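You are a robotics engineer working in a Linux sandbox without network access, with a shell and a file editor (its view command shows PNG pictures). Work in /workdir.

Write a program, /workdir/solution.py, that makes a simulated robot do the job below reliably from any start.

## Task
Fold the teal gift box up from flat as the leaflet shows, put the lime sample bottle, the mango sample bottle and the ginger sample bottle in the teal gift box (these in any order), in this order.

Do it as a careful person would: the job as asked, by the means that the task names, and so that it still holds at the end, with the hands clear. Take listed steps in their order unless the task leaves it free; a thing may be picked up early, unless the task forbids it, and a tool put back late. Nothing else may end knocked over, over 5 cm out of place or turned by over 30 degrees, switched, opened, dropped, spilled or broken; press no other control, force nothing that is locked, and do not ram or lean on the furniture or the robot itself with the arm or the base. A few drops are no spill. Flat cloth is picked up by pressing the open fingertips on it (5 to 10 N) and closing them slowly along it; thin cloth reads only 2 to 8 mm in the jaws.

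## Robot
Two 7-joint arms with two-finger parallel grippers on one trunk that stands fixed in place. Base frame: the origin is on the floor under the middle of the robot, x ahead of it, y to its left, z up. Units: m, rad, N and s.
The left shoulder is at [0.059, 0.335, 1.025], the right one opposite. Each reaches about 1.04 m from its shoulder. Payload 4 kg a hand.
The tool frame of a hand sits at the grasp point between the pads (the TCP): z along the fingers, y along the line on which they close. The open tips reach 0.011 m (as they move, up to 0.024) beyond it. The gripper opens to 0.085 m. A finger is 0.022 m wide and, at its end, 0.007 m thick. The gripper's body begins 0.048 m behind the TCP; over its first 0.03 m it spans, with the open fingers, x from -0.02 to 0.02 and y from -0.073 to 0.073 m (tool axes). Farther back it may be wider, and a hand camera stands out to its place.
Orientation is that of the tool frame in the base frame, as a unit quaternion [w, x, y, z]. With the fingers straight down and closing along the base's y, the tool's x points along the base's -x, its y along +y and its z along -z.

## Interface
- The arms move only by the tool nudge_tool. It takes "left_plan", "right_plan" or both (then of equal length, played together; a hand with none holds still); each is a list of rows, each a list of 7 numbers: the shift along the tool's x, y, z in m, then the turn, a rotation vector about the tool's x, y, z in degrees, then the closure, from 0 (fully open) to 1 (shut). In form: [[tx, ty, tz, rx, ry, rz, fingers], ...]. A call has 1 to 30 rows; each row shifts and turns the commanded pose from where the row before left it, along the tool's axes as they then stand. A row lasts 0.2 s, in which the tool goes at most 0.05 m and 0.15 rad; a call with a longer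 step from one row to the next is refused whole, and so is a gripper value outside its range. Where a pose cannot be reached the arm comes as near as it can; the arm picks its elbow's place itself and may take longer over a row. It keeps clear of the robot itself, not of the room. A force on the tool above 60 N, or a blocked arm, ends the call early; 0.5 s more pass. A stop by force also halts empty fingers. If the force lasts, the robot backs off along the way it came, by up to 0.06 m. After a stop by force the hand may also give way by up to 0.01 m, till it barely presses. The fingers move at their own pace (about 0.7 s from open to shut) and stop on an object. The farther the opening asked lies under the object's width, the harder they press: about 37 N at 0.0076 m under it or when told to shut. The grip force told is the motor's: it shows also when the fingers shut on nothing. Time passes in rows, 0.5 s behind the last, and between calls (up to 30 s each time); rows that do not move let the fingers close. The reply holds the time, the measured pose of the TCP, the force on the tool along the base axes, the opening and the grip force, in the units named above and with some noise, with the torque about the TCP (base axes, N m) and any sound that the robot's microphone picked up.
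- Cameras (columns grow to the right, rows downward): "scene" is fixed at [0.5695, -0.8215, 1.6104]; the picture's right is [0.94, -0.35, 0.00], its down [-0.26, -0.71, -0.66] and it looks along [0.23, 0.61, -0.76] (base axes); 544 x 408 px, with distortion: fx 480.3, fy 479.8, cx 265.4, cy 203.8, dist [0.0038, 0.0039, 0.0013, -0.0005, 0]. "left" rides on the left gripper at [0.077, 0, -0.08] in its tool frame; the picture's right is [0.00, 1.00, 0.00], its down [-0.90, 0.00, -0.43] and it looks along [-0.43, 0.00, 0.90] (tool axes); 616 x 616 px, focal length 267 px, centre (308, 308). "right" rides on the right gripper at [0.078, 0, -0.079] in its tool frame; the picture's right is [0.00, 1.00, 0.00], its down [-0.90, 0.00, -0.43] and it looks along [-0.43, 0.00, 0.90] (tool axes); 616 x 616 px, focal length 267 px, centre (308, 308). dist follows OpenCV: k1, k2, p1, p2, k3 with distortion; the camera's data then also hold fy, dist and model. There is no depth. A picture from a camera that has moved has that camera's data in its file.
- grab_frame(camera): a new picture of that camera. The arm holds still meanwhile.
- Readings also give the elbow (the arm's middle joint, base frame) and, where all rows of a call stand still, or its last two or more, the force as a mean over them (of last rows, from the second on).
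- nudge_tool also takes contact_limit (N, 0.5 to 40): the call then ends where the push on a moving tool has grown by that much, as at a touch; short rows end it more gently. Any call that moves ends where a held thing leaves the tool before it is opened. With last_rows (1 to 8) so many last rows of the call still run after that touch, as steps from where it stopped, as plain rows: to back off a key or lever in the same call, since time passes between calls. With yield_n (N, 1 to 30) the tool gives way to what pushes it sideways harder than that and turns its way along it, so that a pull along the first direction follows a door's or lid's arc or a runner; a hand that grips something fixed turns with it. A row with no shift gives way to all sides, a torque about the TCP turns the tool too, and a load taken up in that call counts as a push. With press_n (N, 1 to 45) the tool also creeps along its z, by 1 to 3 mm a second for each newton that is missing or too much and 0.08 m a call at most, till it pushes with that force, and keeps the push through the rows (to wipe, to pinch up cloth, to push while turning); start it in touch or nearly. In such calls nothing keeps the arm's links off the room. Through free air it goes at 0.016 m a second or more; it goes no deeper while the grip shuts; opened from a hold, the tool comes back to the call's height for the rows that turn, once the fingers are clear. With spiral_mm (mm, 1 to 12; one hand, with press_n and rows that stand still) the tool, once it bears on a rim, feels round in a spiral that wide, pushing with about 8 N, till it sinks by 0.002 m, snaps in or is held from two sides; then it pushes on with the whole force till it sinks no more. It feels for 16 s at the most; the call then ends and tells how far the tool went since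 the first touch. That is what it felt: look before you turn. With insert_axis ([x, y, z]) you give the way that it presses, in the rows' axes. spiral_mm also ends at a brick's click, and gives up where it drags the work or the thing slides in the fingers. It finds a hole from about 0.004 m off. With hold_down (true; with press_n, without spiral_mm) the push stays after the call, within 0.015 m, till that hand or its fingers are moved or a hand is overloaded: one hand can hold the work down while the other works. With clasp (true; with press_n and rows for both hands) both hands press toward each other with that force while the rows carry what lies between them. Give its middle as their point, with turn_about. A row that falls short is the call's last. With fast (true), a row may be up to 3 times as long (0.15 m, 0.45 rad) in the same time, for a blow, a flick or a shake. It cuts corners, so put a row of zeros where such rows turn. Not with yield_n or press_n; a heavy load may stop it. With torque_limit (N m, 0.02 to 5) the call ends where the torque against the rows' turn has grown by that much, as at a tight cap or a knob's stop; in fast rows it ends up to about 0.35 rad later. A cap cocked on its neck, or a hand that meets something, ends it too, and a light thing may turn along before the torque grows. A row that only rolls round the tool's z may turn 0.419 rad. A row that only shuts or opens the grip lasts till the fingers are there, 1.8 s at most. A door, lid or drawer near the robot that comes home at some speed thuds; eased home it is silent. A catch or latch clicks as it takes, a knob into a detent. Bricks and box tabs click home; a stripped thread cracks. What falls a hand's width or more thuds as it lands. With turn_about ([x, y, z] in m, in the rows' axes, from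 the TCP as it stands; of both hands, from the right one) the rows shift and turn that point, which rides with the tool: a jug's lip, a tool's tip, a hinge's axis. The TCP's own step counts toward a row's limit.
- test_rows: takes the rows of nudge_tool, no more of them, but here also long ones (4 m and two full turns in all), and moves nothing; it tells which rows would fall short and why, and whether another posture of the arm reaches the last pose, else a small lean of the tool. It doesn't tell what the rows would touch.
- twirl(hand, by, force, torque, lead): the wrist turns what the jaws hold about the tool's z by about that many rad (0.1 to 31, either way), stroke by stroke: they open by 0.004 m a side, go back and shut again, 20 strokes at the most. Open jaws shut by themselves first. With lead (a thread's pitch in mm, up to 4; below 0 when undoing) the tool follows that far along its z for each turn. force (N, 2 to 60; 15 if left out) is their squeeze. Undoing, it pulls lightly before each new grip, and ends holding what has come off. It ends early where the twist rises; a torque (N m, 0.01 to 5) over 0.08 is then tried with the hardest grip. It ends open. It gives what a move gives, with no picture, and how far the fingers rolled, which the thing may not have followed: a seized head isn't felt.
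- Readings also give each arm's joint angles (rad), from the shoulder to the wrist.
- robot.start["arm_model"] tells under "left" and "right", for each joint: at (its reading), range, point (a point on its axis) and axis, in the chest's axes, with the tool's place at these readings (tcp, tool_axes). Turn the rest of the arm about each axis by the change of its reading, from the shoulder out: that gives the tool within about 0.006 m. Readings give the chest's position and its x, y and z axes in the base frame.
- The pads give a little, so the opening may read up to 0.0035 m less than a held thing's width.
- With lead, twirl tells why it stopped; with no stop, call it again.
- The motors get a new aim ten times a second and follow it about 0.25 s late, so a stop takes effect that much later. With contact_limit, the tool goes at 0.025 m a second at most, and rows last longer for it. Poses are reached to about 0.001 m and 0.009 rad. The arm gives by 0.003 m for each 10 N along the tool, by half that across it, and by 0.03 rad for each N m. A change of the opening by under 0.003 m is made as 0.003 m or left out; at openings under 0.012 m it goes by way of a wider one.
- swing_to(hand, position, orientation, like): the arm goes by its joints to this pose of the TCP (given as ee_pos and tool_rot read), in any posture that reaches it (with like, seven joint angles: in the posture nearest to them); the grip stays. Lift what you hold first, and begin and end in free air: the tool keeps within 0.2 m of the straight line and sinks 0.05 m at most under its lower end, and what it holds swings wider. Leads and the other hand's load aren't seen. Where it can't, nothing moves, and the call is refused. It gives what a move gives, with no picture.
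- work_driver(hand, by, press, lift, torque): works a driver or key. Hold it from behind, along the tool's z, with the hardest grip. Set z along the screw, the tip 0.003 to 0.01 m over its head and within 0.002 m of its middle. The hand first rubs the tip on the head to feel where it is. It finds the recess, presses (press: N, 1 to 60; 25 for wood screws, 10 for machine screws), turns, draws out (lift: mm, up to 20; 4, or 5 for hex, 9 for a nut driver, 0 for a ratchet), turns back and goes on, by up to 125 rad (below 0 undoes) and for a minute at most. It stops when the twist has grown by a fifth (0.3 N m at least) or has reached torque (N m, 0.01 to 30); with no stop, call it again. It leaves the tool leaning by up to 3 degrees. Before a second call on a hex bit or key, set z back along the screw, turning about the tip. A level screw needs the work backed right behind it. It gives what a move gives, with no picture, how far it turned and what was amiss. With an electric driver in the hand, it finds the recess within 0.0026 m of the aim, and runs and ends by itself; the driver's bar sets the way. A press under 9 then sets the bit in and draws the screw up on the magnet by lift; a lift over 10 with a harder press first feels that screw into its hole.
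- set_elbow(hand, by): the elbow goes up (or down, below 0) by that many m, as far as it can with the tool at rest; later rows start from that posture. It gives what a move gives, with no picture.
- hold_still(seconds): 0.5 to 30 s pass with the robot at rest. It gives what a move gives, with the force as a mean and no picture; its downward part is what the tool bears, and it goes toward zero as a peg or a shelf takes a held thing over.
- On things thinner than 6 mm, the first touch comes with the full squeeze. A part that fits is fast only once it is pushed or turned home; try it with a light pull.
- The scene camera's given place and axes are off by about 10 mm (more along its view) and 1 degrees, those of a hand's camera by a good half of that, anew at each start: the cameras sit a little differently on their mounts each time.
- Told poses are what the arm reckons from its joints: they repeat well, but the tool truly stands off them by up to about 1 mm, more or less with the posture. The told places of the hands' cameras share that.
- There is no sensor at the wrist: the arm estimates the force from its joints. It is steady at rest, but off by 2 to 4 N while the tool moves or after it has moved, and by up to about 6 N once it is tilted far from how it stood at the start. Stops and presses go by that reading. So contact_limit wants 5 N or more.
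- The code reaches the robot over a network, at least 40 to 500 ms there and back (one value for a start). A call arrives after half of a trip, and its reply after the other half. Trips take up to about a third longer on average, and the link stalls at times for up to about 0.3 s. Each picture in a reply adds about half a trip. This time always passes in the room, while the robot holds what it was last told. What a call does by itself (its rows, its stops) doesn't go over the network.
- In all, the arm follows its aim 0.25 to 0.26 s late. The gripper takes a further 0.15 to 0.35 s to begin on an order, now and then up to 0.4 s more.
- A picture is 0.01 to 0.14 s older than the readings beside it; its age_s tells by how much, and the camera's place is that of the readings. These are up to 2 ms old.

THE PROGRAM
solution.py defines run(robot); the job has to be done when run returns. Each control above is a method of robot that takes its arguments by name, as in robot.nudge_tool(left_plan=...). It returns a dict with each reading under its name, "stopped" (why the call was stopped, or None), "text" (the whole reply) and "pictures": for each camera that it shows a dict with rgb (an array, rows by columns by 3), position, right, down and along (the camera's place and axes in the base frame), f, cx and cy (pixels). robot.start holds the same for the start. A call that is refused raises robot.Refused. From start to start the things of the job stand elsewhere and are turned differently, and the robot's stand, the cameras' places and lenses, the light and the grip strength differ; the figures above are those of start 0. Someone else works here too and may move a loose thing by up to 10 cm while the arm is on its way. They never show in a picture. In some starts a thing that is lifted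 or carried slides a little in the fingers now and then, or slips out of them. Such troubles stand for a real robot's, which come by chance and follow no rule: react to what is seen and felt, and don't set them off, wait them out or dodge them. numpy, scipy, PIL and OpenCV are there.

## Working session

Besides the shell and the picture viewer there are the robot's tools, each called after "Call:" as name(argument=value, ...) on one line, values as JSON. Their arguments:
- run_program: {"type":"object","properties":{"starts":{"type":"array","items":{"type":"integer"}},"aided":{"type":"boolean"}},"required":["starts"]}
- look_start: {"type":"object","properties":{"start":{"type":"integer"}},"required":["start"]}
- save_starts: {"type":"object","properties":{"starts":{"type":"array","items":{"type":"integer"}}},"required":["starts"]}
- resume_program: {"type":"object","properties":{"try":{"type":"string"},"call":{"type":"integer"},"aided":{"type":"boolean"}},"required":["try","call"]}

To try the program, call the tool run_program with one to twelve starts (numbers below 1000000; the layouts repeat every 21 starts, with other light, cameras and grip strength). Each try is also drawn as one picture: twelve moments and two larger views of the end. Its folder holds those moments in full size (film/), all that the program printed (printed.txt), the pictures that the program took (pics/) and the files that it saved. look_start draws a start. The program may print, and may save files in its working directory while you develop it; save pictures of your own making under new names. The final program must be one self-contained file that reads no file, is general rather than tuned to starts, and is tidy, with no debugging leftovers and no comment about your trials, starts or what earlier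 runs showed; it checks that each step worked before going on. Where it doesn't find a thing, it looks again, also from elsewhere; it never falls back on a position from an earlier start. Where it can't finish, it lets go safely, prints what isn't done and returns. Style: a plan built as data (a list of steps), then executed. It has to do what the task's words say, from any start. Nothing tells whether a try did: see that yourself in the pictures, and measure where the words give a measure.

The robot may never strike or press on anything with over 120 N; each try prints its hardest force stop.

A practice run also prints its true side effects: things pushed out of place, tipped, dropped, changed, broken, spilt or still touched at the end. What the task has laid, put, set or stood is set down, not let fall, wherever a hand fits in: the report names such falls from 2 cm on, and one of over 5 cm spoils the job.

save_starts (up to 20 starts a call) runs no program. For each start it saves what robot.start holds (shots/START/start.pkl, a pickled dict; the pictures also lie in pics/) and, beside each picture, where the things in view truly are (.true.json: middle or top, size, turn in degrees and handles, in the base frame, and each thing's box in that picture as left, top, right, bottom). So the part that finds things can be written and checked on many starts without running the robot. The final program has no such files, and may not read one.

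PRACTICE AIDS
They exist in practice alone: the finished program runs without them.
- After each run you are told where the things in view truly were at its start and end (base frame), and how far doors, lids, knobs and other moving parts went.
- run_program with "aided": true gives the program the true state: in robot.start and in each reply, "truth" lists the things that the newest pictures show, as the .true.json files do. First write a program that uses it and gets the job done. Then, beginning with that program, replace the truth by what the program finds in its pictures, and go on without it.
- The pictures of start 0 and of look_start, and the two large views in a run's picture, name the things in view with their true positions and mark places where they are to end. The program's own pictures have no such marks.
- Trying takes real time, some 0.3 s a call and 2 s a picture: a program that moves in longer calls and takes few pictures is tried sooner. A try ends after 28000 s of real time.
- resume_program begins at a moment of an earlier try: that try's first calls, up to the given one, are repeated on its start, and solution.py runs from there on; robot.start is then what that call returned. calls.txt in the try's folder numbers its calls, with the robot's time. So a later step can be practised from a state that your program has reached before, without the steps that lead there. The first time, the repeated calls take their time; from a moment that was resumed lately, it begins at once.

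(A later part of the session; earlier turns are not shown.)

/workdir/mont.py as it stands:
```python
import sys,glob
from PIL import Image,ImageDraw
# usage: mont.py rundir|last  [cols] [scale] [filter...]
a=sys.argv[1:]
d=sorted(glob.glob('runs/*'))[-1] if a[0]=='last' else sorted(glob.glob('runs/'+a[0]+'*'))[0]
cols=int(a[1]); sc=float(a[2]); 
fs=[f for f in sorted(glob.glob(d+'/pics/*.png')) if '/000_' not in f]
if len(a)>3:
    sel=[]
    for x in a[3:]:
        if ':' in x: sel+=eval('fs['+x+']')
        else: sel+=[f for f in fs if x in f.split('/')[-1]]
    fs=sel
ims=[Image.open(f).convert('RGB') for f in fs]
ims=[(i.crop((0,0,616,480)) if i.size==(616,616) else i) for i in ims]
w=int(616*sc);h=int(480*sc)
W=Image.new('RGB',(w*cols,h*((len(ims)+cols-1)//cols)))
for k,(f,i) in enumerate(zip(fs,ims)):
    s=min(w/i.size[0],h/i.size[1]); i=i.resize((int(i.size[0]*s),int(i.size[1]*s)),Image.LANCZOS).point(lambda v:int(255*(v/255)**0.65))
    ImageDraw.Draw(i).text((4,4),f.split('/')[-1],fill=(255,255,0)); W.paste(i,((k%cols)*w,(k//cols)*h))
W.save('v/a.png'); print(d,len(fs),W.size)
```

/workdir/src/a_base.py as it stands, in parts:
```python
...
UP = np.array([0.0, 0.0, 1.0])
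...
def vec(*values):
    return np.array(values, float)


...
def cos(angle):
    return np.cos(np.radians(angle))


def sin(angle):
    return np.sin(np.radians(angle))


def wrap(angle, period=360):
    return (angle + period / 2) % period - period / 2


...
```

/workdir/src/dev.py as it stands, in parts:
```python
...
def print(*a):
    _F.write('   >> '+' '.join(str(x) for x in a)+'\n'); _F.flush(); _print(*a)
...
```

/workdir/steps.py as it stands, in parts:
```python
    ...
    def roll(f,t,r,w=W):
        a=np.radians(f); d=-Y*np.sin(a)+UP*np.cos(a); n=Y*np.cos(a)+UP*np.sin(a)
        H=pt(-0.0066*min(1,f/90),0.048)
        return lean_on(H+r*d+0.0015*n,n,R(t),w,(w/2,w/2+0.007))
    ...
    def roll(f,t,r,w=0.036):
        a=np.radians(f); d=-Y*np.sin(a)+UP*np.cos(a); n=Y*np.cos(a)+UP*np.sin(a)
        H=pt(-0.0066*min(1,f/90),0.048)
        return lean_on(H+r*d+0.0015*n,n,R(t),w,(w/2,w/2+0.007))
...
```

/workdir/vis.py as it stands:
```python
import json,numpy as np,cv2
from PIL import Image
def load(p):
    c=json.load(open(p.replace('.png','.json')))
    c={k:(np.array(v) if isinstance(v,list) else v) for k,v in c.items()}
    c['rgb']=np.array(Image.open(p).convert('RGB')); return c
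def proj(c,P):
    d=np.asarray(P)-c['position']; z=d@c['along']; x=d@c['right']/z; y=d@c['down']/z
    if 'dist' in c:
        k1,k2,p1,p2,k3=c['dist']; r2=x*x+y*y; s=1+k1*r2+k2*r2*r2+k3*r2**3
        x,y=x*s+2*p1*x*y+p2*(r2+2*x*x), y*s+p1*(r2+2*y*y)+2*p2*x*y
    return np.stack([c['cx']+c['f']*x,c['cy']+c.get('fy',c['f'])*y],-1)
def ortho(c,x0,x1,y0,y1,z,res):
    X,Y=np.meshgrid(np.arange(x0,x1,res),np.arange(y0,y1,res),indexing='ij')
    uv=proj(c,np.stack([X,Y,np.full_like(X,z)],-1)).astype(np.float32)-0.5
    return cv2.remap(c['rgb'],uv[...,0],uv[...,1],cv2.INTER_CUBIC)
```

```bash
cd /workdir && ls runs/022_start3/pics && python3 mont.py 022_start3 4 0.62 && python3 -c "
import pickle
S=pickle.load(open('runs/022_start3/shots.pkl','rb'))
for n,c,p,T in S: print(n,c,{k:(v if k!='rgb' else v.shape) for k,v in p.items()} if n in (0,3) else '')
T=S[-1][3]
for k,v in T.items(): print(k,{a:b for a,b in v.items() if a not in('name',)})
" | cut -c1-420
```

```text
000_left.json
000_left.png
000_right.json
000_right.png
000_scene.json
000_scene.png
005_right.json
005_right.png
008_right.json
008_right.png
011_right.json
011_right.png
014_right.json
014_right.png
018_left.json
018_left.png
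021_left.json
021_left.png
024_left.json
024_left.png
runs/022_start3 7 (1524, 594)
0 scene {'position': array([0.6275, 0.5104, 1.6474]), 'right': array([-0.9986, -0.0524,  0.    ]), 'down': array([-0.0431,  0.8225, -0.5671]), 'along': array([ 0.0297, -0.5663, -0.8236]), 'f': 434.0, 'cx': 265.4, 'cy': 203.8, 'fy': 433.5, 'dist': array([ 0.0038,  0.0039,  0.0013, -0.0005,  0.    ]), 'model': 'radial', 'age_s': 0.02, 'rgb': (408, 544, 3)}
0 right {'position': array([ 0.4441, -0.1531,  1.1109]), 'right': array([ 3.2e-03,  1.0e+00, -6.0e-04]), 'down': array([ 0.9031, -0.0027,  0.4293]), 'along': array([ 0.4293, -0.0018, -0.9031]), 'f': 267.4, 'cx': 308.0, 'cy': 308.0, 'age_s': 0.028, 'rgb': (616, 616, 3)}
0 left {'position': array([0.4409, 0.323 , 1.0531]), 'right': array([ 7.e-04,  1.e+00, -5.e-04]), 'down': array([ 9.024e-01, -4.000e-04,  4.309e-01]), 'along': array([ 4.309e-01, -8.000e-04, -9.024e-01]), 'f': 267.4, 'cx': 308.0, 'cy': 308.0, 'age_s': 0.034, 'rgb': (616, 616, 3)}
3 right {'position': array([ 0.6261, -0.1247,  1.0298]), 'right': array([-0.884 , -0.3916, -0.2551]), 'down': array([-0.466 ,  0.7814,  0.4149]), 'along': array([ 0.0369,  0.4857, -0.8733]), 'f': 267.4, 'cx': 308.0, 'cy': 308.0, 'age_s': 0.052, 'rgb': (616, 616, 3)}
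5 right 
7 right 
9 right 
12 left 
14 left 
16 left 
teal gift box {'centre': [0.678, -0.05, 0.723], 'size': [0.226, 0.123, 0.003], 'yaw': -90.0, 'tilt': 0, 'foot_top_z': [0.722, 0.725]}
lime sample bottle {'centre': [0.655, 0.287, 0.768], 'size': [0.04, 0.04, 0.092], 'yaw': -9.0, 'tilt': 0, 'foot_top_z': [0.722, 0.814]}
teal gift box inside {'top': [0.682, -0.05, 0.725], 'size': [0.182, 0.096], 'yaw': -90.0}
mango sample bottle {'centre': [0.824, 0.232, 0.768], 'size': [0.04, 0.04, 0.092], 'yaw': 136.0, 'tilt': 0, 'foot_top_z': [0.722, 0.814]}
ginger sample bottle {'centre': [0.875, -0.075, 0.768], 'size': [0.04, 0.04, 0.092], 'yaw': 170.0, 'tilt': 0, 'foot_top_z': [0.722, 0.814]}
teal gift box right front ear {'centre': [0.593, -0.186, 0.723], 'handles': [[0.597, -0.209, 0.723]], 'moves': 'turns', 'axis': [-1.0, 0.0, 0.0], 'pivot': [0.591, -0.16, 0.723], 'now': 0.0, 'shut_open': [90.0, 0.0]}
teal gift box front wall {'centre': [0.592, -0.05, 0.723], 'moves': 'turns', 'axis': [0.0, 1.0, 0.0], 'pivot': [0.616, -0.05, 0.723], 'now': 0.0, 'shut_open': [90.0, 0.0]}
teal gift box right outer wall {'centre': [0.678, -0.187, 0.723], 'moves': 'turns', 'axis': [-1.0, 0.0, 0.0], 'pivot': [0.678, -0.163, 0.723], 'now': 0.0, 'shut_open': [90.0, 0.0]}
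teal gift box left inner wall {'centre': [0.678, 0.142, 0.723], 'handles': [[0.678, 0.158, 0.723]], 'moves': 'turns', 'axis': [1.0, 0.0, 0.0], 'pivot': [0.678, 0.118, 0.723], 'now': 0.0, 'shut_open': [90.0, 0.0]}
teal gift box right wall top {'centre': [0.678, -0.215, 0.723], 'moves': 'turns', 'axis': [-1.0, 0.0, 0.0], 'pivot': [0.678, -0.211, 0.723], 'now': 0.0, 'shut_open': [90.0, 0.0]}
teal gift box left front ear {'centre': [0.594, 0.087, 0.723], 'handles': [[0.598, 0.11, 0.723]], 'moves': 'turns', 'axis': [1.0, 0.0, 0.0], 'pivot': [0.592, 0.06, 0.723], 'now': 0.0, 'shut_open': [90.0, 0.0]}
teal gift box right inner wall {'centre': [0.677, -0.241, 0.723], 'handles': [[0.677, -0.257, 0.723]], 'moves': 'turns', 'axis': [-1.0, 0.0, 0.0], 'pivot': [0.678, -0.218, 0.723], 'now': 0.0, 'shut_open': [90.0, 0.0]}
teal gift box left wall top {'centre': [0.678, 0.115, 0.723], 'moves': 'turns', 'axis': [1.0, 0.0, 0.0], 'pivot': [0.678, 0.112, 0.723], 'now': 0.0, 'shut_open': [90.0, 0.0]}
teal gift box left outer wall {'centre': [0.678, 0.088, 0.723], 'moves': 'turns', 'axis': [1.0, 0.0, 0.0], 'pivot': [0.678, 0.064, 0.723], 'now': 0.0, 'shut_open': [90.0, 0.0]}
teal gift box right back ear {'centre': [0.762, -0.187, 0.723], 'handles': [[0.758, -0.209, 0.723]], 'moves': 'turns', 'axis': [-1.0, 0.0, 0.0], 'pivot': [0.764, -0.16, 0.723], 'now': 0.0, 'shut_open': [90.0, 0.0]}
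bamboo board {'centre': [0.733, -0.05, 0.722], 'size': [0.86, 0.36, 0.024], 'yaw': -90.0, 'tilt': 0, 'foot_top_z': [0.71, 0.734]}
teal gift box back wall {'centre': [0.763, -0.05, 0.723], 'moves': 'turns', 'axis': [0.0, -1.0, 0.0], 'pivot': [0.739, -0.05, 0.723], 'now': 0.0, 'shut_open': [90.0, 0.0]}
teal gift box left back ear {'centre': [0.762, 0.087, 0.723], 'handles': [[0.758, 0.11, 0.723]], 'moves': 'turns', 'axis': [1.0, 0.0, 0.0], 'pivot': [0.764, 0.06, 0.723], 'now': 0.0, 'shut_open': [90.0, 0.0]}
```

View /workdir/v/a.png

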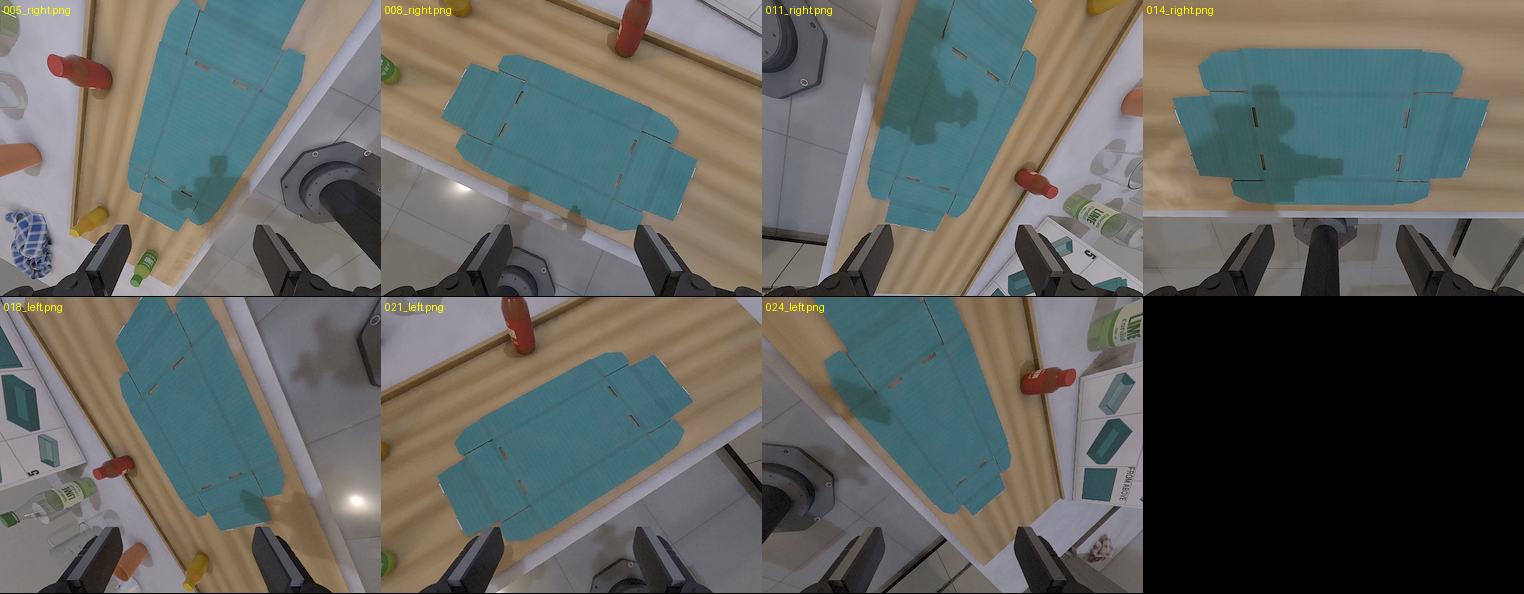

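```bash
cd /workdir && cat > t2.py <<'E'
import pickle,numpy as np,cv2
from vis import *
S=pickle.load(open('runs/022_start3/shots.pkl','rb'))
n,c,p,T=S[6]
C=T['teal gift box']['centre']
im=ortho(p,C[0]-0.135,C[0]+0.135,C[1]-0.24,C[1]+0.24,0.725,0.0003)
im=(255*(im/255.)**0.6).astype(np.uint8)
for x in range(-130,131,10):
    r=int((x+135)/0.3); cv2.line(im,(0,r),(15 if x%50 else 40,r),(255,255,0),1)
for y in range(-240,241,10):
    r=int((y+240)/0.3); cv2.line(im,(r,0),(r,15 if y%50 else 40),(255,255,0),1)
Image.fromarray(im).save('v/a.png')
E
python3 t2.py
```

```text
(no output)
```

View /workdir/v/a.png

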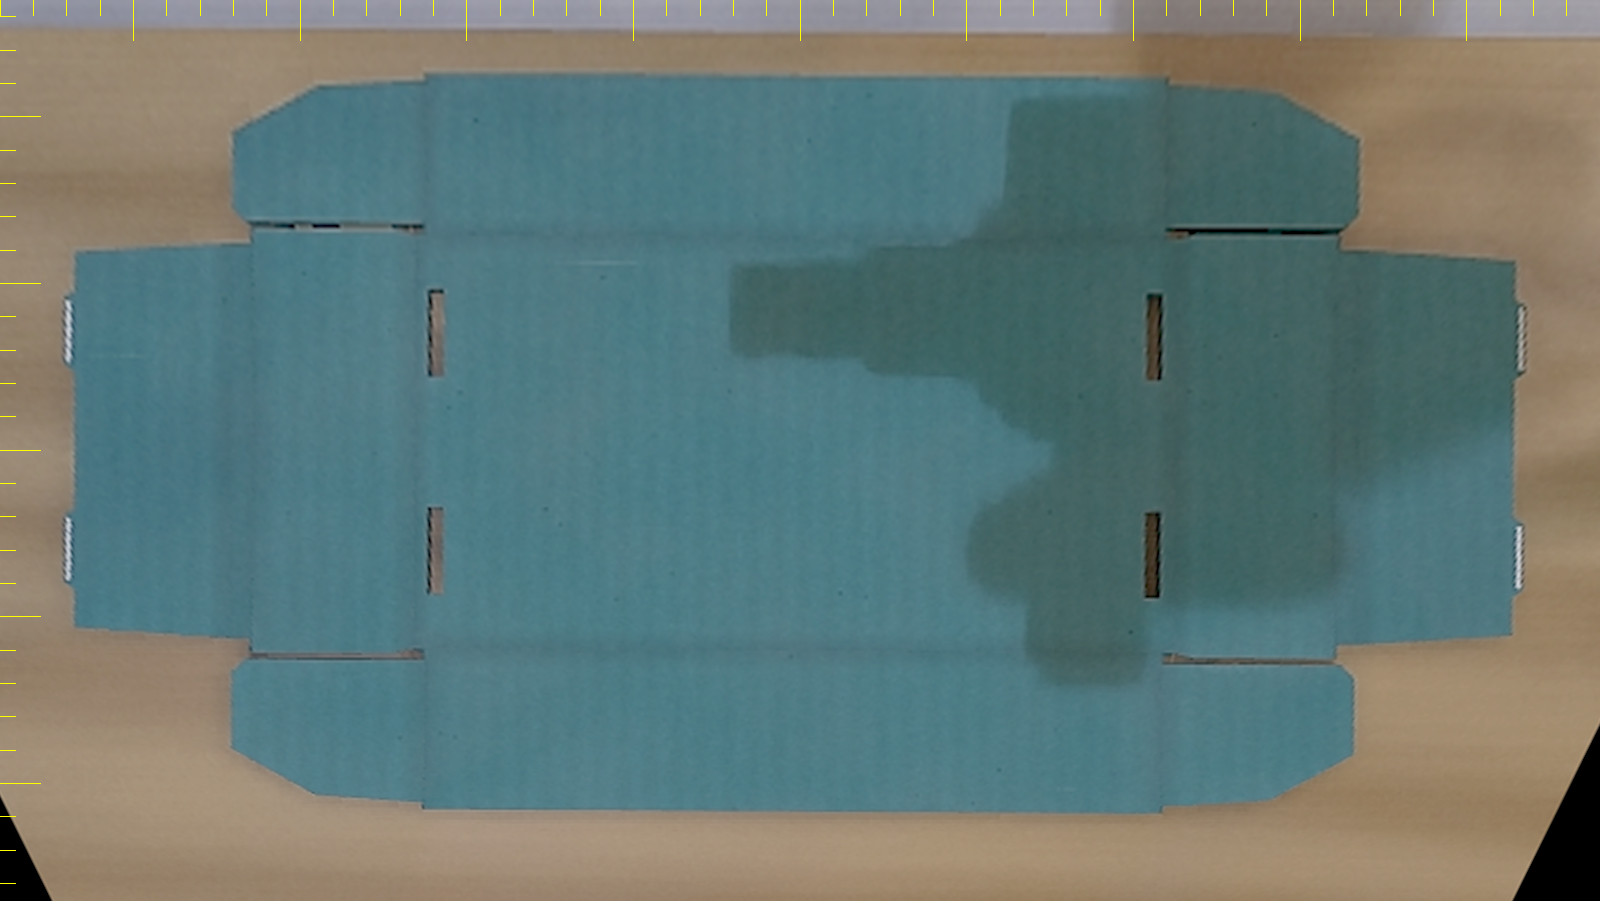

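```bash
cd /workdir && cat > src/c_box.py <<'E'


# ---------------------------------------------------------------- the box

CARD = 0.003
HALF_WIDTH, HALF_LENGTH, WALL_HEIGHT = 0.0615, 0.1134, 0.048
WALL_HALF_LENGTH, RIM_WIDTH = 0.110, 0.0066

BASE_SHAPE = [(-HALF_WIDTH, -HALF_LENGTH), (-HALF_WIDTH, HALF_LENGTH),
              (HALF_WIDTH, HALF_LENGTH), (HALF_WIDTH, -HALF_LENGTH)]
WALL_SHAPE = [(0, -WALL_HALF_LENGTH), (0, WALL_HALF_LENGTH),
              (WALL_HEIGHT, WALL_HALF_LENGTH), (WALL_HEIGHT, -WALL_HALF_LENGTH)]
EAR_SHAPE = [(0, 0.004), (0, 0.0458), (0.0313, 0.044), (0.0573, 0.0308), (0.0573, 0.0084), (0.0525, 0.004)]
END_SHAPES = {"outer": (WALL_HEIGHT, 0.063, 0.063), "rim": (RIM_WIDTH, 0.0588, 0.0585),
              "inner": (0.046, 0.0585, 0.056)}


class Panel(namedtuple("Panel", "origin out across normal")):
    """A piece of card: `out` runs away from its crease, `normal` is what faced up in the blank."""

    def at(self, out, across=0.0, above=0.0):
        return self.origin + out * self.out + across * self.across + above * self.normal

    def folded(self, angle):
        return self._replace(out=self.out * cos(angle) + self.normal * sin(angle),
                             normal=self.normal * cos(angle) - self.out * sin(angle))


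class Box(namedtuple("Box", "centre yaw folds")):
    """The middle of the box's underside, its turn, and each crease's angle.

    Creases are named (part, side, end), with -1 or 1 along X and Y, and 0 where it doesn't apply.
    """

    @property
    def X(self):
        return vec(cos(self.yaw), sin(self.yaw), 0)

    @property
    def Y(self):
        return vec(-sin(self.yaw), cos(self.yaw), 0)

    def with_folds(self, folds):
        return self._replace(folds={**self.folds, **folds})

    def reversed(self):
        """The same box, described from its other end."""
        folds = {(part, -side, -end): angle for (part, side, end), angle in self.folds.items()}
        return Box(self.centre, wrap(self.yaw + 180), folds)

    def panels(self):
        """Each piece of card with its outline, by the name of its crease."""
        base = Panel(self.centre + UP * CARD / 2, self.X, self.Y, UP)
        panels = {"base": (base, BASE_SHAPE)}
        for side in (-1, 1):
            name = ("wall", side, 0)
            wall = Panel(base.at(side * HALF_WIDTH), side * self.X, self.Y, UP).folded(self.folds.get(name, 0))
            panels[name] = (wall, WALL_SHAPE)
            for end in (-1, 1):
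                name = ("ear", side, end)
                ear = Panel(wall.at(0, end * WALL_HALF_LENGTH), end * self.Y, wall.out, wall.normal)
                panels[name] = (ear.folded(self.folds.get(name, 0)), EAR_SHAPE)
        for end in (-1, 1):
            panel = Panel(base.at(0, end * HALF_LENGTH), end * self.Y, self.X, UP)
            for part, (length, near, far) in END_SHAPES.items():
                name = (part, 0, end)
                panel = panel.folded(self.folds.get(name, 0))
                panels[name] = (panel, [(0, -near), (0, near), (length, far), (length, -far)])
                panel = panel._replace(origin=panel.at(length))
        return panels

    def faces(self, eye):
        """The corners of each piece's face that is turned toward the eye."""
        faces = []
        for panel, shape in self.panels().values():
            above = np.sign((eye - panel.origin) @ panel.normal) * CARD / 2
            faces.append(panel.at(0, 0, above) + np.array(shape) @ np.array([panel.out, panel.across]))
        return faces
E
cat > src/d_vision.py <<'E'


# ---------------------------------------------------------------- pictures

class Picture:
    """A picture with its camera's place; `mount` corrects the place (shift, turn, in camera axes)."""

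    def __init__(self, data, mount=np.zeros(6)):
        self.data = data
        self.rgb = cv2.GaussianBlur(data["rgb"].astype(np.float32), (0, 0), 0.7)
        self.remount(mount)

    def remount(self, mount):
        told = np.array([self.data["right"], self.data["down"], self.data["along"]]).T
        self.eye = self.data["position"] + told @ mount[:3]
        self.axes = told @ Rotation.from_rotvec(mount[3:]).as_matrix()

    def project(self, points):
        local = (points - self.eye) @ self.axes
        flat = local[..., :2] / np.maximum(local[..., 2:], 0.01)
        return flat * self.data["f"] + (self.data["cx"] - 0.5, self.data["cy"] - 0.5)

    def sample(self, image, pixels):
        """The image's values at the pixels (rows, columns, 2); zero outside it."""
        pixels = pixels.astype(np.float32)
        return cv2.remap(image, pixels[..., 0], pixels[..., 1], cv2.INTER_LINEAR)

    def silhouette(self, box):
        mask = np.zeros(self.rgb.shape[:2], np.uint8)
        for face in box.faces(self.eye):
            cv2.fillConvexPoly(mask, np.round(self.project(face) * 16).astype(np.int32), 1, shift=4)
        return mask.astype(np.float32)


def tealness(rgb):
    red, green, blue = np.moveaxis(rgb, -1, 0)
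    return (np.minimum(green, blue) - red) / (np.maximum(green, blue) + 10)


TEAL = 0.15


def find_edges(picture, box, reach):
    """Pair spots on the box's expected outline with the nearest edge of teal in the picture.

    Returns the spots as weights on the box's corners, the edges' pixels and their outward normals.
    """
    faces = [picture.project(face) for face in box.faces(picture.eye)]
    corners, weights, normals, first = np.concatenate(faces), [], [], 0
    for face in faces:
        for a, b in zip(range(len(face)), np.roll(range(len(face)), -1)):
            along = face[b] - face[a]
            length = np.linalg.norm(along)
            normal = vec(along[1], -along[0]) / (length + 1e-9)
            for k in np.arange(3, min(length, 900) - 2, 4) / length:
                weights.append(np.zeros(len(corners)))
                weights[-1][[first + a, first + b]] = 1 - k, k
                normals.append(normal * np.sign(normal @ (face[a] - face.mean(0))))
        first += len(face)
    weights, normals = np.array(weights), np.array(normals)
    offsets = np.arange(-reach - 3, reach + 3.1, 0.5)
    pixels = (weights @ corners)[:, None] + normals[:, None] * offsets[:, None]
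    free = picture.sample(picture.silhouette(box), pixels)[:, (offsets > 1.5) & (offsets < 7)].max(1) < 0.5
    rgb = picture.sample(picture.rgb, pixels)
    teal, level = tealness(rgb) > TEAL, rgb @ vec(-1, 0.5, 0.5)
    drop = level[:, 4:-8] + level[:, 5:-7] - level[:, 7:-5] - level[:, 8:-4]
    drop *= teal[:, :-12] & ~teal[:, 12:] & (rgb[:, 12:].max(-1) > 0)
    best = (drop / (1 + np.abs(offsets[6:-6]) / reach)).argmax(1)
    peak = np.maximum(drop, 0) ** 2 * (np.abs(np.arange(drop.shape[1]) - best[:, None]) <= 3)
    found = free & (peak.sum(1) > 0)
    edges = weights @ corners + normals * (peak @ offsets[6:-6] / (peak.sum(1) + 1e-9))[:, None]
    return weights[found], edges[found], normals[found]


def edge_errors(picture, box, pairs):
    weights, edges, normals = pairs
    corners = picture.project(np.concatenate(box.faces(picture.eye)))
    return ((weights @ corners - edges) * normals).sum(1)


def calibrate(pictures, box):
    """Find the camera's true mount and the flat blank's place from several views of it."""
    def apply(values):
        for picture in pictures:
            picture.remount(values[4:])
        return box._replace(centre=values[:3], yaw=np.degrees(values[3]))

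    def errors(values):
        placed = apply(values)
        return np.concatenate([edge_errors(picture, placed, pair) for picture, pair in zip(pictures, pairs)]
                              + [values[4:] / 0.03])

    values = vec(*box.centre, np.radians(box.yaw), *np.zeros(6))
    for reach in (30, 15, 6, 3):
        placed = apply(values)
        pairs = [find_edges(picture, placed, reach) for picture in pictures]
        values = least_squares(errors, values, loss="cauchy", f_scale=reach / 6, x_scale=0.001).x
    return apply(values), values[4:], errors(values)
E
cat > dv.py <<'E'
import pickle,numpy as np,cv2,time,glob,json
from PIL import Image
np.set_printoptions(precision=2,suppress=True,linewidth=200)
for f in sorted(glob.glob('/workdir/src/[a-h]_*.py')): exec(compile(open(f).read(),f,'exec'))
def overlay(p,box,extra=()):
    im=(255*(p.data['rgb']/255.)**0.65).astype(np.uint8).copy()
    im=cv2.resize(im,None,fx=2,fy=2,interpolation=cv2.INTER_CUBIC)
    if box is not None:
        for f in box.faces(p.eye): cv2.polylines(im,[np.round((p.project(f)*2+0.5)*16).astype(np.int32)],True,(255,0,255),1,cv2.LINE_AA,4)
    for e in extra: cv2.circle(im,tuple(np.round(e*2+0.5).astype(int).tolist()),1,(255,255,0),-1)
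    return im
def save(ims,cols,sc,rows=None,name='v/a.png'):
    ims=[i[:rows] if rows else i for i in ims]
    h=max(i.shape[0] for i in ims); w=max(i.shape[1] for i in ims)
    W=np.zeros((h*((len(ims)+cols-1)//cols),w*cols,3),np.uint8)
    for k,i in enumerate(ims): W[k//cols*h:k//cols*h+i.shape[0],k%cols*w:k%cols*w+i.shape[1]]=i
    Image.fromarray(cv2.resize(W,None,fx=sc,fy=sc,interpolation=cv2.INTER_AREA)).save(name)
E
cat > t2.py <<'E'
from dv import *
for s in (3,5,13):
    S=pickle.load(open(f'runs/022_start{s}/shots.pkl','rb'))
    T=S[-1][3]['teal gift box']; C=vec(*T['centre'][:2],0.722)
    for idx in ((3,4,5,6),(3,4,5),(7,8,9)):
        P=[Picture(S[i][2]) for i in idx]
        t=time.time(); b,m,e=calibrate(P,Box(C+vec(0.008,-0.006,0.005),0,{}))
        print(s,idx,(b.centre-C)*1e3,'yaw',round(b.yaw,2),T['yaw']+90,m[:3]*1e3,np.degrees(m[3:]),len(e),np.percentile(abs(e),[50,90]),round(time.time()-t,1))
E
python3 t2.py
```

```text
3 (3, 4, 5, 6) [-1.08 -0.49  0.47] yaw -0.2 0.0 [-1.68  0.5   1.73] [ 0.37  0.08 -0.12] 1068 [0.09 0.35] 0.6
3 (3, 4, 5) [-1.04 -0.53  0.13] yaw -0.12 0.0 [-1.74  0.66  1.93] [ 0.4   0.11 -0.19] 735 [0.07 0.29] 0.4
3 (7, 8, 9) [-0.4   0.76 -0.01] yaw -0.39 0.0 [ 3.16 -2.15  9.28] [ 0.12 -0.44  0.39] 747 [0.08 0.31] 0.4
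5 (3, 4, 5, 6) [-0.65  0.34  0.47] yaw -0.04 0.0 [ 2.44 -1.37 -7.95] [ 0.66  0.52 -0.4 ] 1034 [0.1  0.31] 0.6
5 (3, 4, 5) [-0.62  0.17  0.14] yaw 0.2 0.0 [ 2.84 -1.07 -7.73] [ 0.71  0.53 -0.66] 714 [0.07 0.29] 0.5
5 (7, 8, 9) [-0.04  1.07  0.72] yaw -0.23 0.0 [-0.68 -2.8  11.71] [-0.02 -0.41  0.3 ] 774 [0.09 0.35] 0.5
13 (3, 4, 5, 6) [ 0.41 -0.81 -0.55] yaw 0.75 0.0 [-1.73  0.09 -6.99] [-0.62  0.13 -0.06] 1032 [0.08 0.31] 0.6
13 (3, 4, 5) [ 0.82 -0.48 -2.11] yaw 0.64 0.0 [-2.29  0.28 -5.23] [-0.52  0.16  0.08] 711 [0.07 0.27] 0.5
13 (7, 8, 9) [0.93 1.1  0.88] yaw 0.37 0.0 [-3.47  3.24 -4.4 ] [ 0.02 -0.37  0.11] 739 [0.06 0.52] 0.4
```

```bash
cd /workdir && cat > t3.py <<'E'
from dv import *
L={}
for s in range(20):
    T={}
    for f in glob.glob(f'shots/{s}/pics/*.true.json'):
        for t in json.load(open(f))['things']: T[t['name']]=t
    C=vec(*T['teal gift box']['centre']); B=vec(*T['bamboo board']['centre'])
    L[s]=T
    print(s,(C[:2]*1e3).round(),'edge',round(B[0]*1e3-180),T['bamboo board']['yaw'],[(k[0],round(T[k+' sample bottle']['centre'][0]*1e3),round((T[k+' sample bottle']['centre'][1]-C[1])*1e3)) for k in('lime','mango','ginger') if k+' sample bottle' in T])
pickle.dump(L,open('truth.pkl','wb'))
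E
python3 t3.py; grep -l -i drag runs/*/log.txt runs/*/printed.txt 2>/dev/null; ls runs
```

```text
0 [ 675. -165.] edge 550 -90.0 [('l', 672, 359), ('m', 768, 403), ('g', 791, -272)]
runs/009_start0/log.txt
002_start0
003_start0
004_start0
005_start0
006_start0
007_start0
008_start0
009_start0
010_start0
011_start0
012_start0
013_start0
014_start0
015_start0
016_start0
017_start0
018_start0
019_start0
020_start0
021_start13
021_start3
021_start5
021_start8
022_start13
022_start3
022_start5Traceback (most recent call last):
  File "/workdir/t3.py", line 7, in <module>
    C=vec(*T['teal gift box']['centre']); B=vec(*T['bamboo board']['centre'])
                                                 ~^^^^^^^^^^^^^^^^
KeyError: 'bamboo board'
```

```bash
cd /workdir && sed -i "s/B=vec(\*T\['bamboo board'\]\['centre'\])/T.setdefault('bamboo board',dict(centre=[0.18,0,0],yaw=0)); B=vec(*T['bamboo board']['centre'])/" t3.py && python3 t3.py; grep -i -B2 -A2 drag runs/009_start0/log.txt | cut -c1-300 | head -20
```

```text
0 [ 675. -165.] edge 550 -90.0 [('l', 672, 359), ('m', 768, 403), ('g', 791, -272)]
1 [ 671. -133.] edge 0 0 [('l', 774, 413), ('m', 743, 292), ('g', 841, -146)]
2 [ 675. -115.] edge 550 -90.0 [('l', 875, 156), ('m', 746, 418), ('g', 833, -12)]
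3 [678. -50.] edge 553 -90.0 [('l', 655, 337), ('m', 824, 282), ('g', 875, -25)]
4 [ 675. -165.] edge 0 0 [('l', 669, 312), ('m', 744, 417), ('g', 875, -260)]
5 [ 675. -215.] edge 0 0 [('l', 870, 96), ('m', 825, 225), ('g', 727, -254)]
6 [675. -65.] edge 0 0 [('l', 762, 402), ('m', 709, 290), ('g', 839, -285)]
7 [ 675. -115.] edge 0 0 [('l', 707, 324), ('m', 819, 178), ('g', 862, -140)]
8 [ 679. -114.] edge 554 -89.0 [('l', 649, 253), ('m', 846, 304), ('g', 831, 0)]
9 [ 675. -115.] edge 550 -90.0 [('l', 812, 395), ('m', 742, 373), ('g', 816, -256)]
10 [ 675. -106.] edge 0 0 [('l', 656, 297), ('m', 856, 268), ('g', 815, -201)]
11 [675. -65.] edge 0 0 [('l', 709, 255), ('m', 872, 119), ('g', 856, -221)]
12 [ 674. -100.] edge 0 0 [('l', 878, 112), ('m', 861, 230), ('g', 781, -253)]
13 [ 678. -122.] edge 553 -90.0 [('l', 731, 245), ('m', 721, 390), ('g', 852, -129)]
14 [ 675. -165.] edge 0 0 [('l', 738, 376), ('m', 736, 287), ('g', 779, -245)]
15 [675. -65.] edge 550 -90.0 [('l', 716, 362), ('m', 791, 235), ('g', 781, -376)]
16 [ 675. -115.] edge 0 0 [('l', 868, 259), ('m', 775, 380), ('g', 858, -85)]
17 [680. -70.] edge 555 -90.0 [('l', 762, 366), ('m', 747, 291), ('g', 864, -211)]
18 [ 675. -165.] edge 550 -90.0 [('l', 676, 315), ('m', 764, 368), ('g', 821, -219)]
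19 [ 675. -115.] edge 0 0 [('l', 689, 402), ('m', 751, 281), ('g', 879, -270)]
[1] 5.8 pre: L e(-0.2,-0.7,-0.3;0.1) F[0.4, 1.8, 1.5] w0.0 R e(-0.2,0.4,-0.5;0.1) F[0.7, 0.3, 1.4] w0.0  | (675,-165,723 y0 t0) 
[2] 7.7 press: R e(-0.1,0.5,-7.8;0.2) F[-1.9, -0.1, 5.0] w0.0  | (675,-165,723 y0 t0) 
[3] 9.8 drag: R e(5.3,-0.3,4.5;0.8) F[6.4, -0.4, 9.9] w0.0  | (654,-163,723 y-1 t0) 
[4] 11.7 press: R e(5.3,-0.4,3.8;1.0) F[0.9, -1.9, 25.9] w0.0  | (654,-163,723 y-1 t0) 
[5] 15.1 w: L e(-0.6,-0.7,-0.1;0.2) F[-0.2, 3.2, -0.2] w0.0  | (654,-163,723 y-1 t0) 
```

```bash
cd /workdir && cat > t3.py <<'E'
from dv import *
L=pickle.load(open('truth.pkl','rb'))
ims=[]
def crop(p,c,w=40):
    u,v=p.project(vec(*c)).round().astype(int)
    d=np.linalg.norm(vec(*c)-p.eye); w=int(0.06*p.data['f']/d)
    H,W=p.rgb.shape[:2]
    if not(w<u<W-w and w<v<H-w): return None
    return cv2.resize(p.data['rgb'][v-w:v+w,u-w:u+w],(110,110),interpolation=cv2.INTER_CUBIC)
for k in('lime','mango','ginger'):
    row=[]
    for s in (3,5,13):
        S=pickle.load(open(f'runs/022_start{s}/shots.pkl','rb'))
        cs=[crop(Picture(x[2]),L[s][k+' sample bottle']['centre']) for x in S[3:]]
        row+=[c for c in cs if c is not None][:3]
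    for s in range(20):
        st=pickle.load(open(f'shots/{s}/start.pkl','rb'))
        c=crop(Picture(st['pictures']['right' if k=='ginger' else 'left']),L[s][k+' sample bottle']['centre'])
        if c is not None: row.append(c)
    row=(row+[np.zeros((110,110,3),np.uint8)]*28)[:28]
    ims+=row
save(ims,14,1)
E
python3 t3.py
```

```text
(no output)
```

View /workdir/v/a.png

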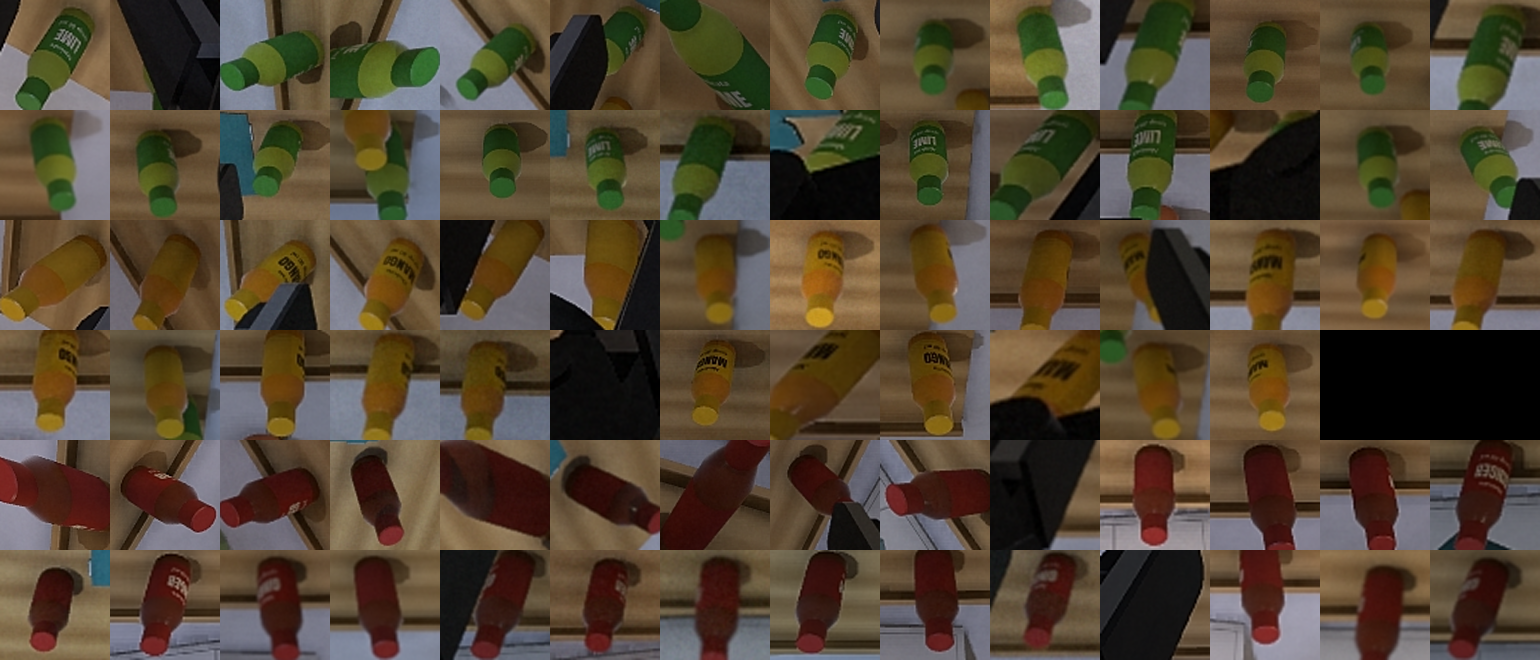

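```bash
cd /workdir && cat > t3.py <<'E'
from dv import *
L=pickle.load(open('truth.pkl','rb'))
# profile: resample on the vertical plane through the axis, facing the camera
ims=[]
for s in (3,5,13):
    S=pickle.load(open(f'runs/022_start{s}/shots.pkl','rb')); T=L[s]
    C=vec(*T['teal gift box']['centre'][:2],0.722)
    for idx in ((3,4,5,6),(7,8,9)):
        P=[Picture(S[i][2]) for i in idx]; calibrate(P,Box(C,0,{}))
        for p in P:
            for k in('lime','mango','ginger'):
                c=vec(*T[k+' sample bottle']['centre'][:2],0.722); d=c-p.eye; el=np.degrees(np.arctan2(-d[2]-0.046,np.hypot(*d[:2])))
                side=np.cross(d,UP); side/=np.linalg.norm(side)
                a,h=np.meshgrid(np.arange(-0.03,0.03,0.00025),np.arange(0.115,-0.025,-0.00025))
                px=p.project(c+a[...,None]*side+h[...,None]*UP)
                if px.min()>0 and px.max()<616 and el<55:
                    im=(255*(p.sample(p.data['rgb'],px)/255.)**0.6).astype(np.uint8)
                    for z in range(0,101,10): cv2.line(im,(0,460-z*4),(20,460-z*4),(255,255,255))
                    for x in (-20,-10,10,20): cv2.line(im,(120+x*4,0),(120+x*4,30),(255,255,255))
                    cv2.putText(im,f'{el:.0f}',(180,550),0,0.7,(255,255,255)); ims.append((el,im))
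ims.sort(key=lambda x:x[0]); save([i for e,i in ims[:6]],6,1)
for s in range(20):
    st=pickle.load(open(f'shots/{s}/start.pkl','rb')); o=f'{s}'
    for cam in('left','right'):
        p=Picture(st['pictures'][cam]); T=L[s]; C=vec(*T['teal gift box']['centre'])
        def col(pts):
            v=p.sample(p.rgb,p.project(pts)[None])[0]; v=v[v.max(1)>15]
            if len(v)<3: return '-'
            r,g,b=np.median(v,0); return f'({r:.0f},{g/r:.2f},{b/r:.2f})'
        g=np.random.rand(300,3)-0.5
        o+=f' {cam[0]} wood'+col(vec(0.72,C[1]+(0.33 if cam=='left' else -0.3),0.722)+g*vec(0.25,0.15,0))+' teal'+col(C+g*vec(.2,.3,0))
        for k in(('lime','mango') if cam=='left' else('ginger',)):
            o+=' '+k[0]+col(vec(*T[k+' sample bottle']['centre'])+g*vec(0.01,0.01,0.08))
    print(o)
E
python3 t3.py
```

```text
0 l wood(100,0.82,0.54) teal(36,2.22,2.51) l(45,1.54,0.44) m(91,0.66,0.07) r wood(110,0.79,0.56) teal(38,2.12,2.40) g(20,0.92,0.85)
1 l wood(143,0.77,0.50) teal(54,2.03,2.23) l(46,1.63,0.60) m(135,0.66,0.12) r wood(147,0.77,0.55) teal(51,1.99,2.22) g(86,0.32,0.23)
2 l wood(105,0.79,0.53) teal(32,2.23,2.59) l(34,1.74,0.50) m(96,0.65,0.09) r wood(103,0.79,0.59) teal(37,2.11,2.44) g(56,0.29,0.25)
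3 l wood(93,0.79,0.49) teal(31,2.12,2.40) l(34,1.59,0.43) m(88,0.64,0.07) r wood(102,0.80,0.58) teal(35,2.14,2.43) g(64,0.28,0.21)
4 l wood(94,0.81,0.52) teal(34,2.20,2.47) l(45,1.56,0.41) m(19,0.93,0.78) r wood(95,0.82,0.58) teal(32,2.25,2.55) g(58,0.38,0.25)
5 l wood(127,0.81,0.56) teal(42,2.17,2.50) l(32,1.77,0.53) m(88,0.71,0.11) r wood(132,0.86,0.65) teal(41,2.28,2.68) g(55,0.31,0.23)
6 l wood(118,0.76,0.49) teal(39,2.09,2.44) l(54,1.67,0.53) m(115,0.61,0.08) r wood(115,0.82,0.62) teal(40,2.16,2.49) g(77,0.38,0.26)
7 l wood(106,0.81,0.53) teal(40,2.09,2.37) l(38,1.36,0.44) m(86,0.65,0.07) r wood(111,0.81,0.60) teal(35,2.15,2.49) g(61,0.39,0.25)
8 l wood(114,0.80,0.55) teal(41,2.13,2.46) l(54,1.57,0.42) m(111,0.65,0.11) r wood(107,0.85,0.63) teal(37,2.27,2.64) g(59,0.37,0.27)
9 l wood(96,0.86,0.64) teal(30,2.42,3.01) l(70,1.06,0.35) m(84,0.73,0.11) r wood(91,0.85,0.63) teal(33,2.31,2.74) g(54,0.32,0.23)
10 l wood(96,0.83,0.53) teal(37,2.20,2.55) l(46,1.74,0.53) m(95,0.71,0.12) r wood(107,0.78,0.56) teal(35,2.07,2.31) g(57,0.30,0.18)
11 l wood(99,0.84,0.53) teal(37,2.25,2.55) l(56,1.35,0.48) m(96,0.72,0.10) r wood(113,0.86,0.63) teal(36,2.26,2.58) g(60,0.31,0.23)
12 l wood(96,0.85,0.59) teal(32,2.34,2.74) l(29,1.73,0.51) m(80,0.66,0.12) r wood(102,0.89,0.69) teal(35,2.41,2.91) g(53,0.35,0.26)
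13 l wood(124,0.80,0.57) teal(43,2.06,2.37) l(59,1.22,0.48) m(31,0.90,0.84) r wood(106,0.81,0.59) teal(35,2.14,2.45) g(55,0.29,0.21)
14 l wood(92,0.78,0.48) teal(32,2.21,2.57) l(57,1.33,0.44) m(102,0.62,0.09) r wood(90,0.84,0.63) teal(36,2.24,2.64) g(61,0.42,0.28)
15 l wood(90,0.80,0.58) teal(32,2.17,2.61) l(26,1.85,0.66) m(74,0.67,0.10) r wood(111,0.81,0.61) teal(35,2.20,2.63) g(19,0.97,0.99)
16 l wood(102,0.78,0.51) teal(34,2.16,2.47) l(52,1.36,0.43) m(94,0.64,0.10) r wood(132,0.78,0.56) teal(46,2.07,2.32) g(79,0.37,0.24)
17 l wood(132,0.77,0.51) teal- l(16,0.89,0.69) m(78,0.62,0.07) r wood(131,0.79,0.54) teal(43,2.05,2.24) g(67,0.28,0.19)
18 l wood(94,0.81,0.50) teal(34,2.22,2.52) l(43,1.60,0.46) m(93,0.66,0.08) r wood(98,0.85,0.64) teal(31,2.32,2.74) g(45,0.32,0.21)
19 l wood(114,0.78,0.52) teal(42,2.11,2.44) l(46,1.56,0.64) m(112,0.68,0.10) r wood(107,0.82,0.61) teal(38,2.13,2.44) g(58,0.31,0.20)
```

View /workdir/v/a.png

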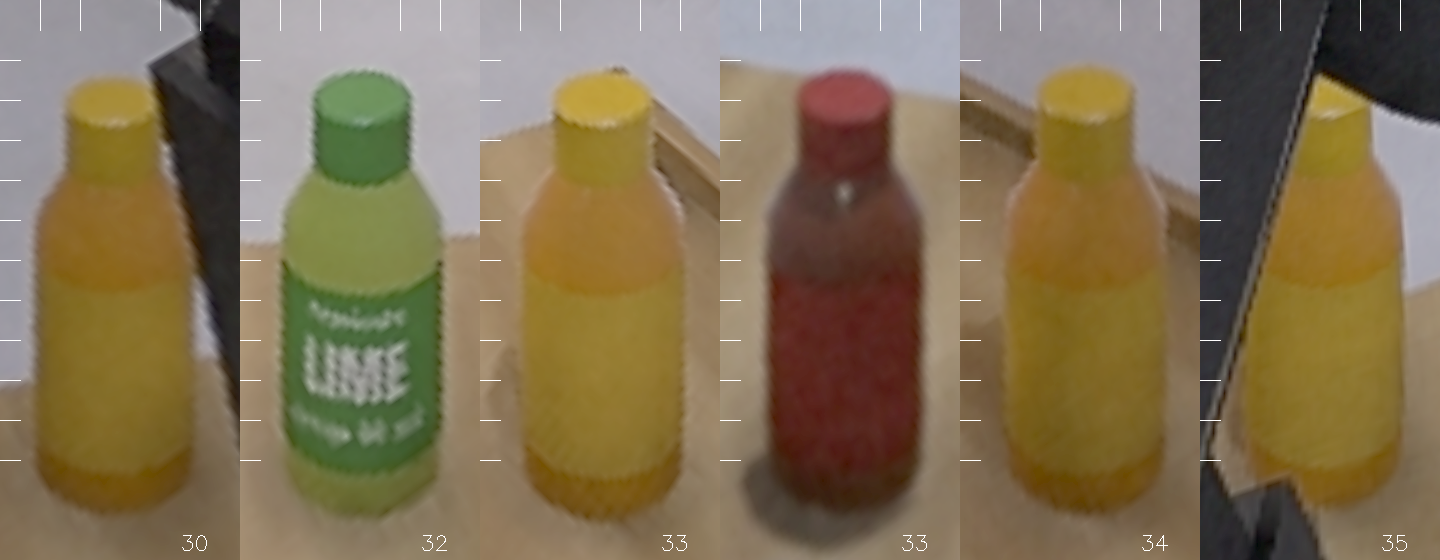

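```bash
cd /workdir && ls runs/020_start0 && cut -c1-260 runs/020_start0/log.txt | sed -E 's/q\[[^]]*\]//' | tail -62; cat runs/020_start0/*.py 2>/dev/null | tail -30
```

```text
calls.txt
film
film.png
log.txt
pics
printed.txt
solution.py
[1] pic scene (612,-165,723 y30 t0) F=88 B=90 rbe=90 lfe=90 lbe=90 rO=89 rT=95 rI=84 lO=90 lT=78 lI=101 
[2] 276.5 over: L e(0.6,0.4,-0.0;0.3) F[-0.9, -0.8, 2.4] w0.0   | (612,-165,723 y30 t0) F=88 B=90 rbe=90 lfe=90 lbe=90 rO=89 rT=95 rI=84 lO=90 lT=78 lI=101 
[3] 278.6 press8: L e(1.1,0.1,-2.6;0.4) F[0.0, -0.3, 7.5] w0.0  heard: click, click | (612,-165,723 y30 t0) F=89 B=90 rbe=90 lfe=90 lbe=90 rO=89 rT=95 rI=84 lO=90 lT=81 lI=98 
[4] pic left (612,-165,723 y30 t0) F=89 B=90 rbe=90 lfe=90 lbe=90 rO=89 rT=95 rI=84 lO=90 lT=81 lI=98 
[5] 281.4 press12: L e(0.4,-1.0,-0.1;0.2) F[0.2, 0.6, 12.5] w0.0   | (613,-165,723 y30 t0) F=89 B=90 rbe=90 lfe=90 lbe=90 rO=89 rT=95 rI=84 lO=90 lT=81 lI=98 
[6] pic left (613,-165,723 y30 t0) F=89 B=90 rbe=90 lfe=90 lbe=90 rO=89 rT=95 rI=84 lO=90 lT=81 lI=98 
[7] 284.1 press16: L e(0.1,-0.1,-0.2;0.2) F[-1.5, 1.0, 16.2] w0.0   | (613,-165,723 y30 t0) F=89 B=90 rbe=90 lfe=90 lbe=90 rO=89 rT=95 rI=84 lO=90 lT=82 lI=98 
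[8] pic left (613,-165,723 y30 t0) F=89 B=90 rbe=90 lfe=90 lbe=90 rO=89 rT=95 rI=84 lO=90 lT=82 lI=98 
[9] 286.8 press20: L e(0.2,-0.1,-0.8;0.0) F[-2.7, 2.0, 20.2] w0.0   | (613,-165,723 y30 t0) F=89 B=90 rbe=90 lfe=90 lbe=90 rO=89 rT=95 rI=84 lO=91 lT=88 lI=93 
[10] pic left (613,-165,723 y30 t0) F=89 B=90 rbe=90 lfe=90 lbe=90 rO=89 rT=95 rI=84 lO=91 lT=88 lI=93 
[11] 289.6 press25: L e(0.1,-0.3,-0.7;0.2) F[-4.1, 2.8, 25.1] w0.0   | (613,-165,723 y30 t0) F=89 B=90 rbe=90 lfe=90 lbe=90 rO=89 rT=95 rI=84 lO=91 lT=94 lI=87 
[12] pic left (613,-165,723 y30 t0) F=89 B=90 rbe=90 lfe=90 lbe=90 rO=89 rT=95 rI=84 lO=91 lT=94 lI=87 
[13] 292.3 press30: L e(0.2,-0.1,0.0;0.0) F[-5.7, 3.9, 29.8] w0.0   | (613,-165,723 y30 t0) F=89 B=90 rbe=90 lfe=90 lbe=90 rO=89 rT=95 rI=84 lO=91 lT=94 lI=87 
[14] pic left (613,-165,723 y30 t0) F=89 B=90 rbe=90 lfe=90 lbe=90 rO=89 rT=95 rI=84 lO=91 lT=94 lI=87 
[15] 295.0 off: L e(-1.4,1.3,-19.6;0.5) F[0.7, -1.6, 0.4] w0.0   | (613,-166,723 y30 t0) F=89 B=90 rbe=90 lbe=90 rO=89 rT=95 rI=84 lO=89 lT=92 lI=87 
[16] pic left (613,-166,723 y30 t0) F=89 B=90 rbe=90 lfe=90 rO=89 rT=95 rI=84 lO=89 lT=92 lI=87 
import sys; sys.path.insert(0,'/workdir')
from steps import *
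def run(robot):
    b=Bot(robot)
    b.pic('scene')
    C,psi,F,X,Y=frame(b)
    R=F@rz(180)@DOWN
    P=C+Y*0.108+X*0.012
    b.move('over',left=[at(P+UP*0.075,R,0)]*5+[at(P+UP*0.054,R,0)])
    for f in (8,12,16,20,25,30):
        b.move(f'press{f}',left=[(*b.cmd['left'],0)]*6,press_n=f)
        b.pic('left')
    b.move('off',left=[at(P+UP*0.12,R,0)],sync=True)
    b.pic('left')
```

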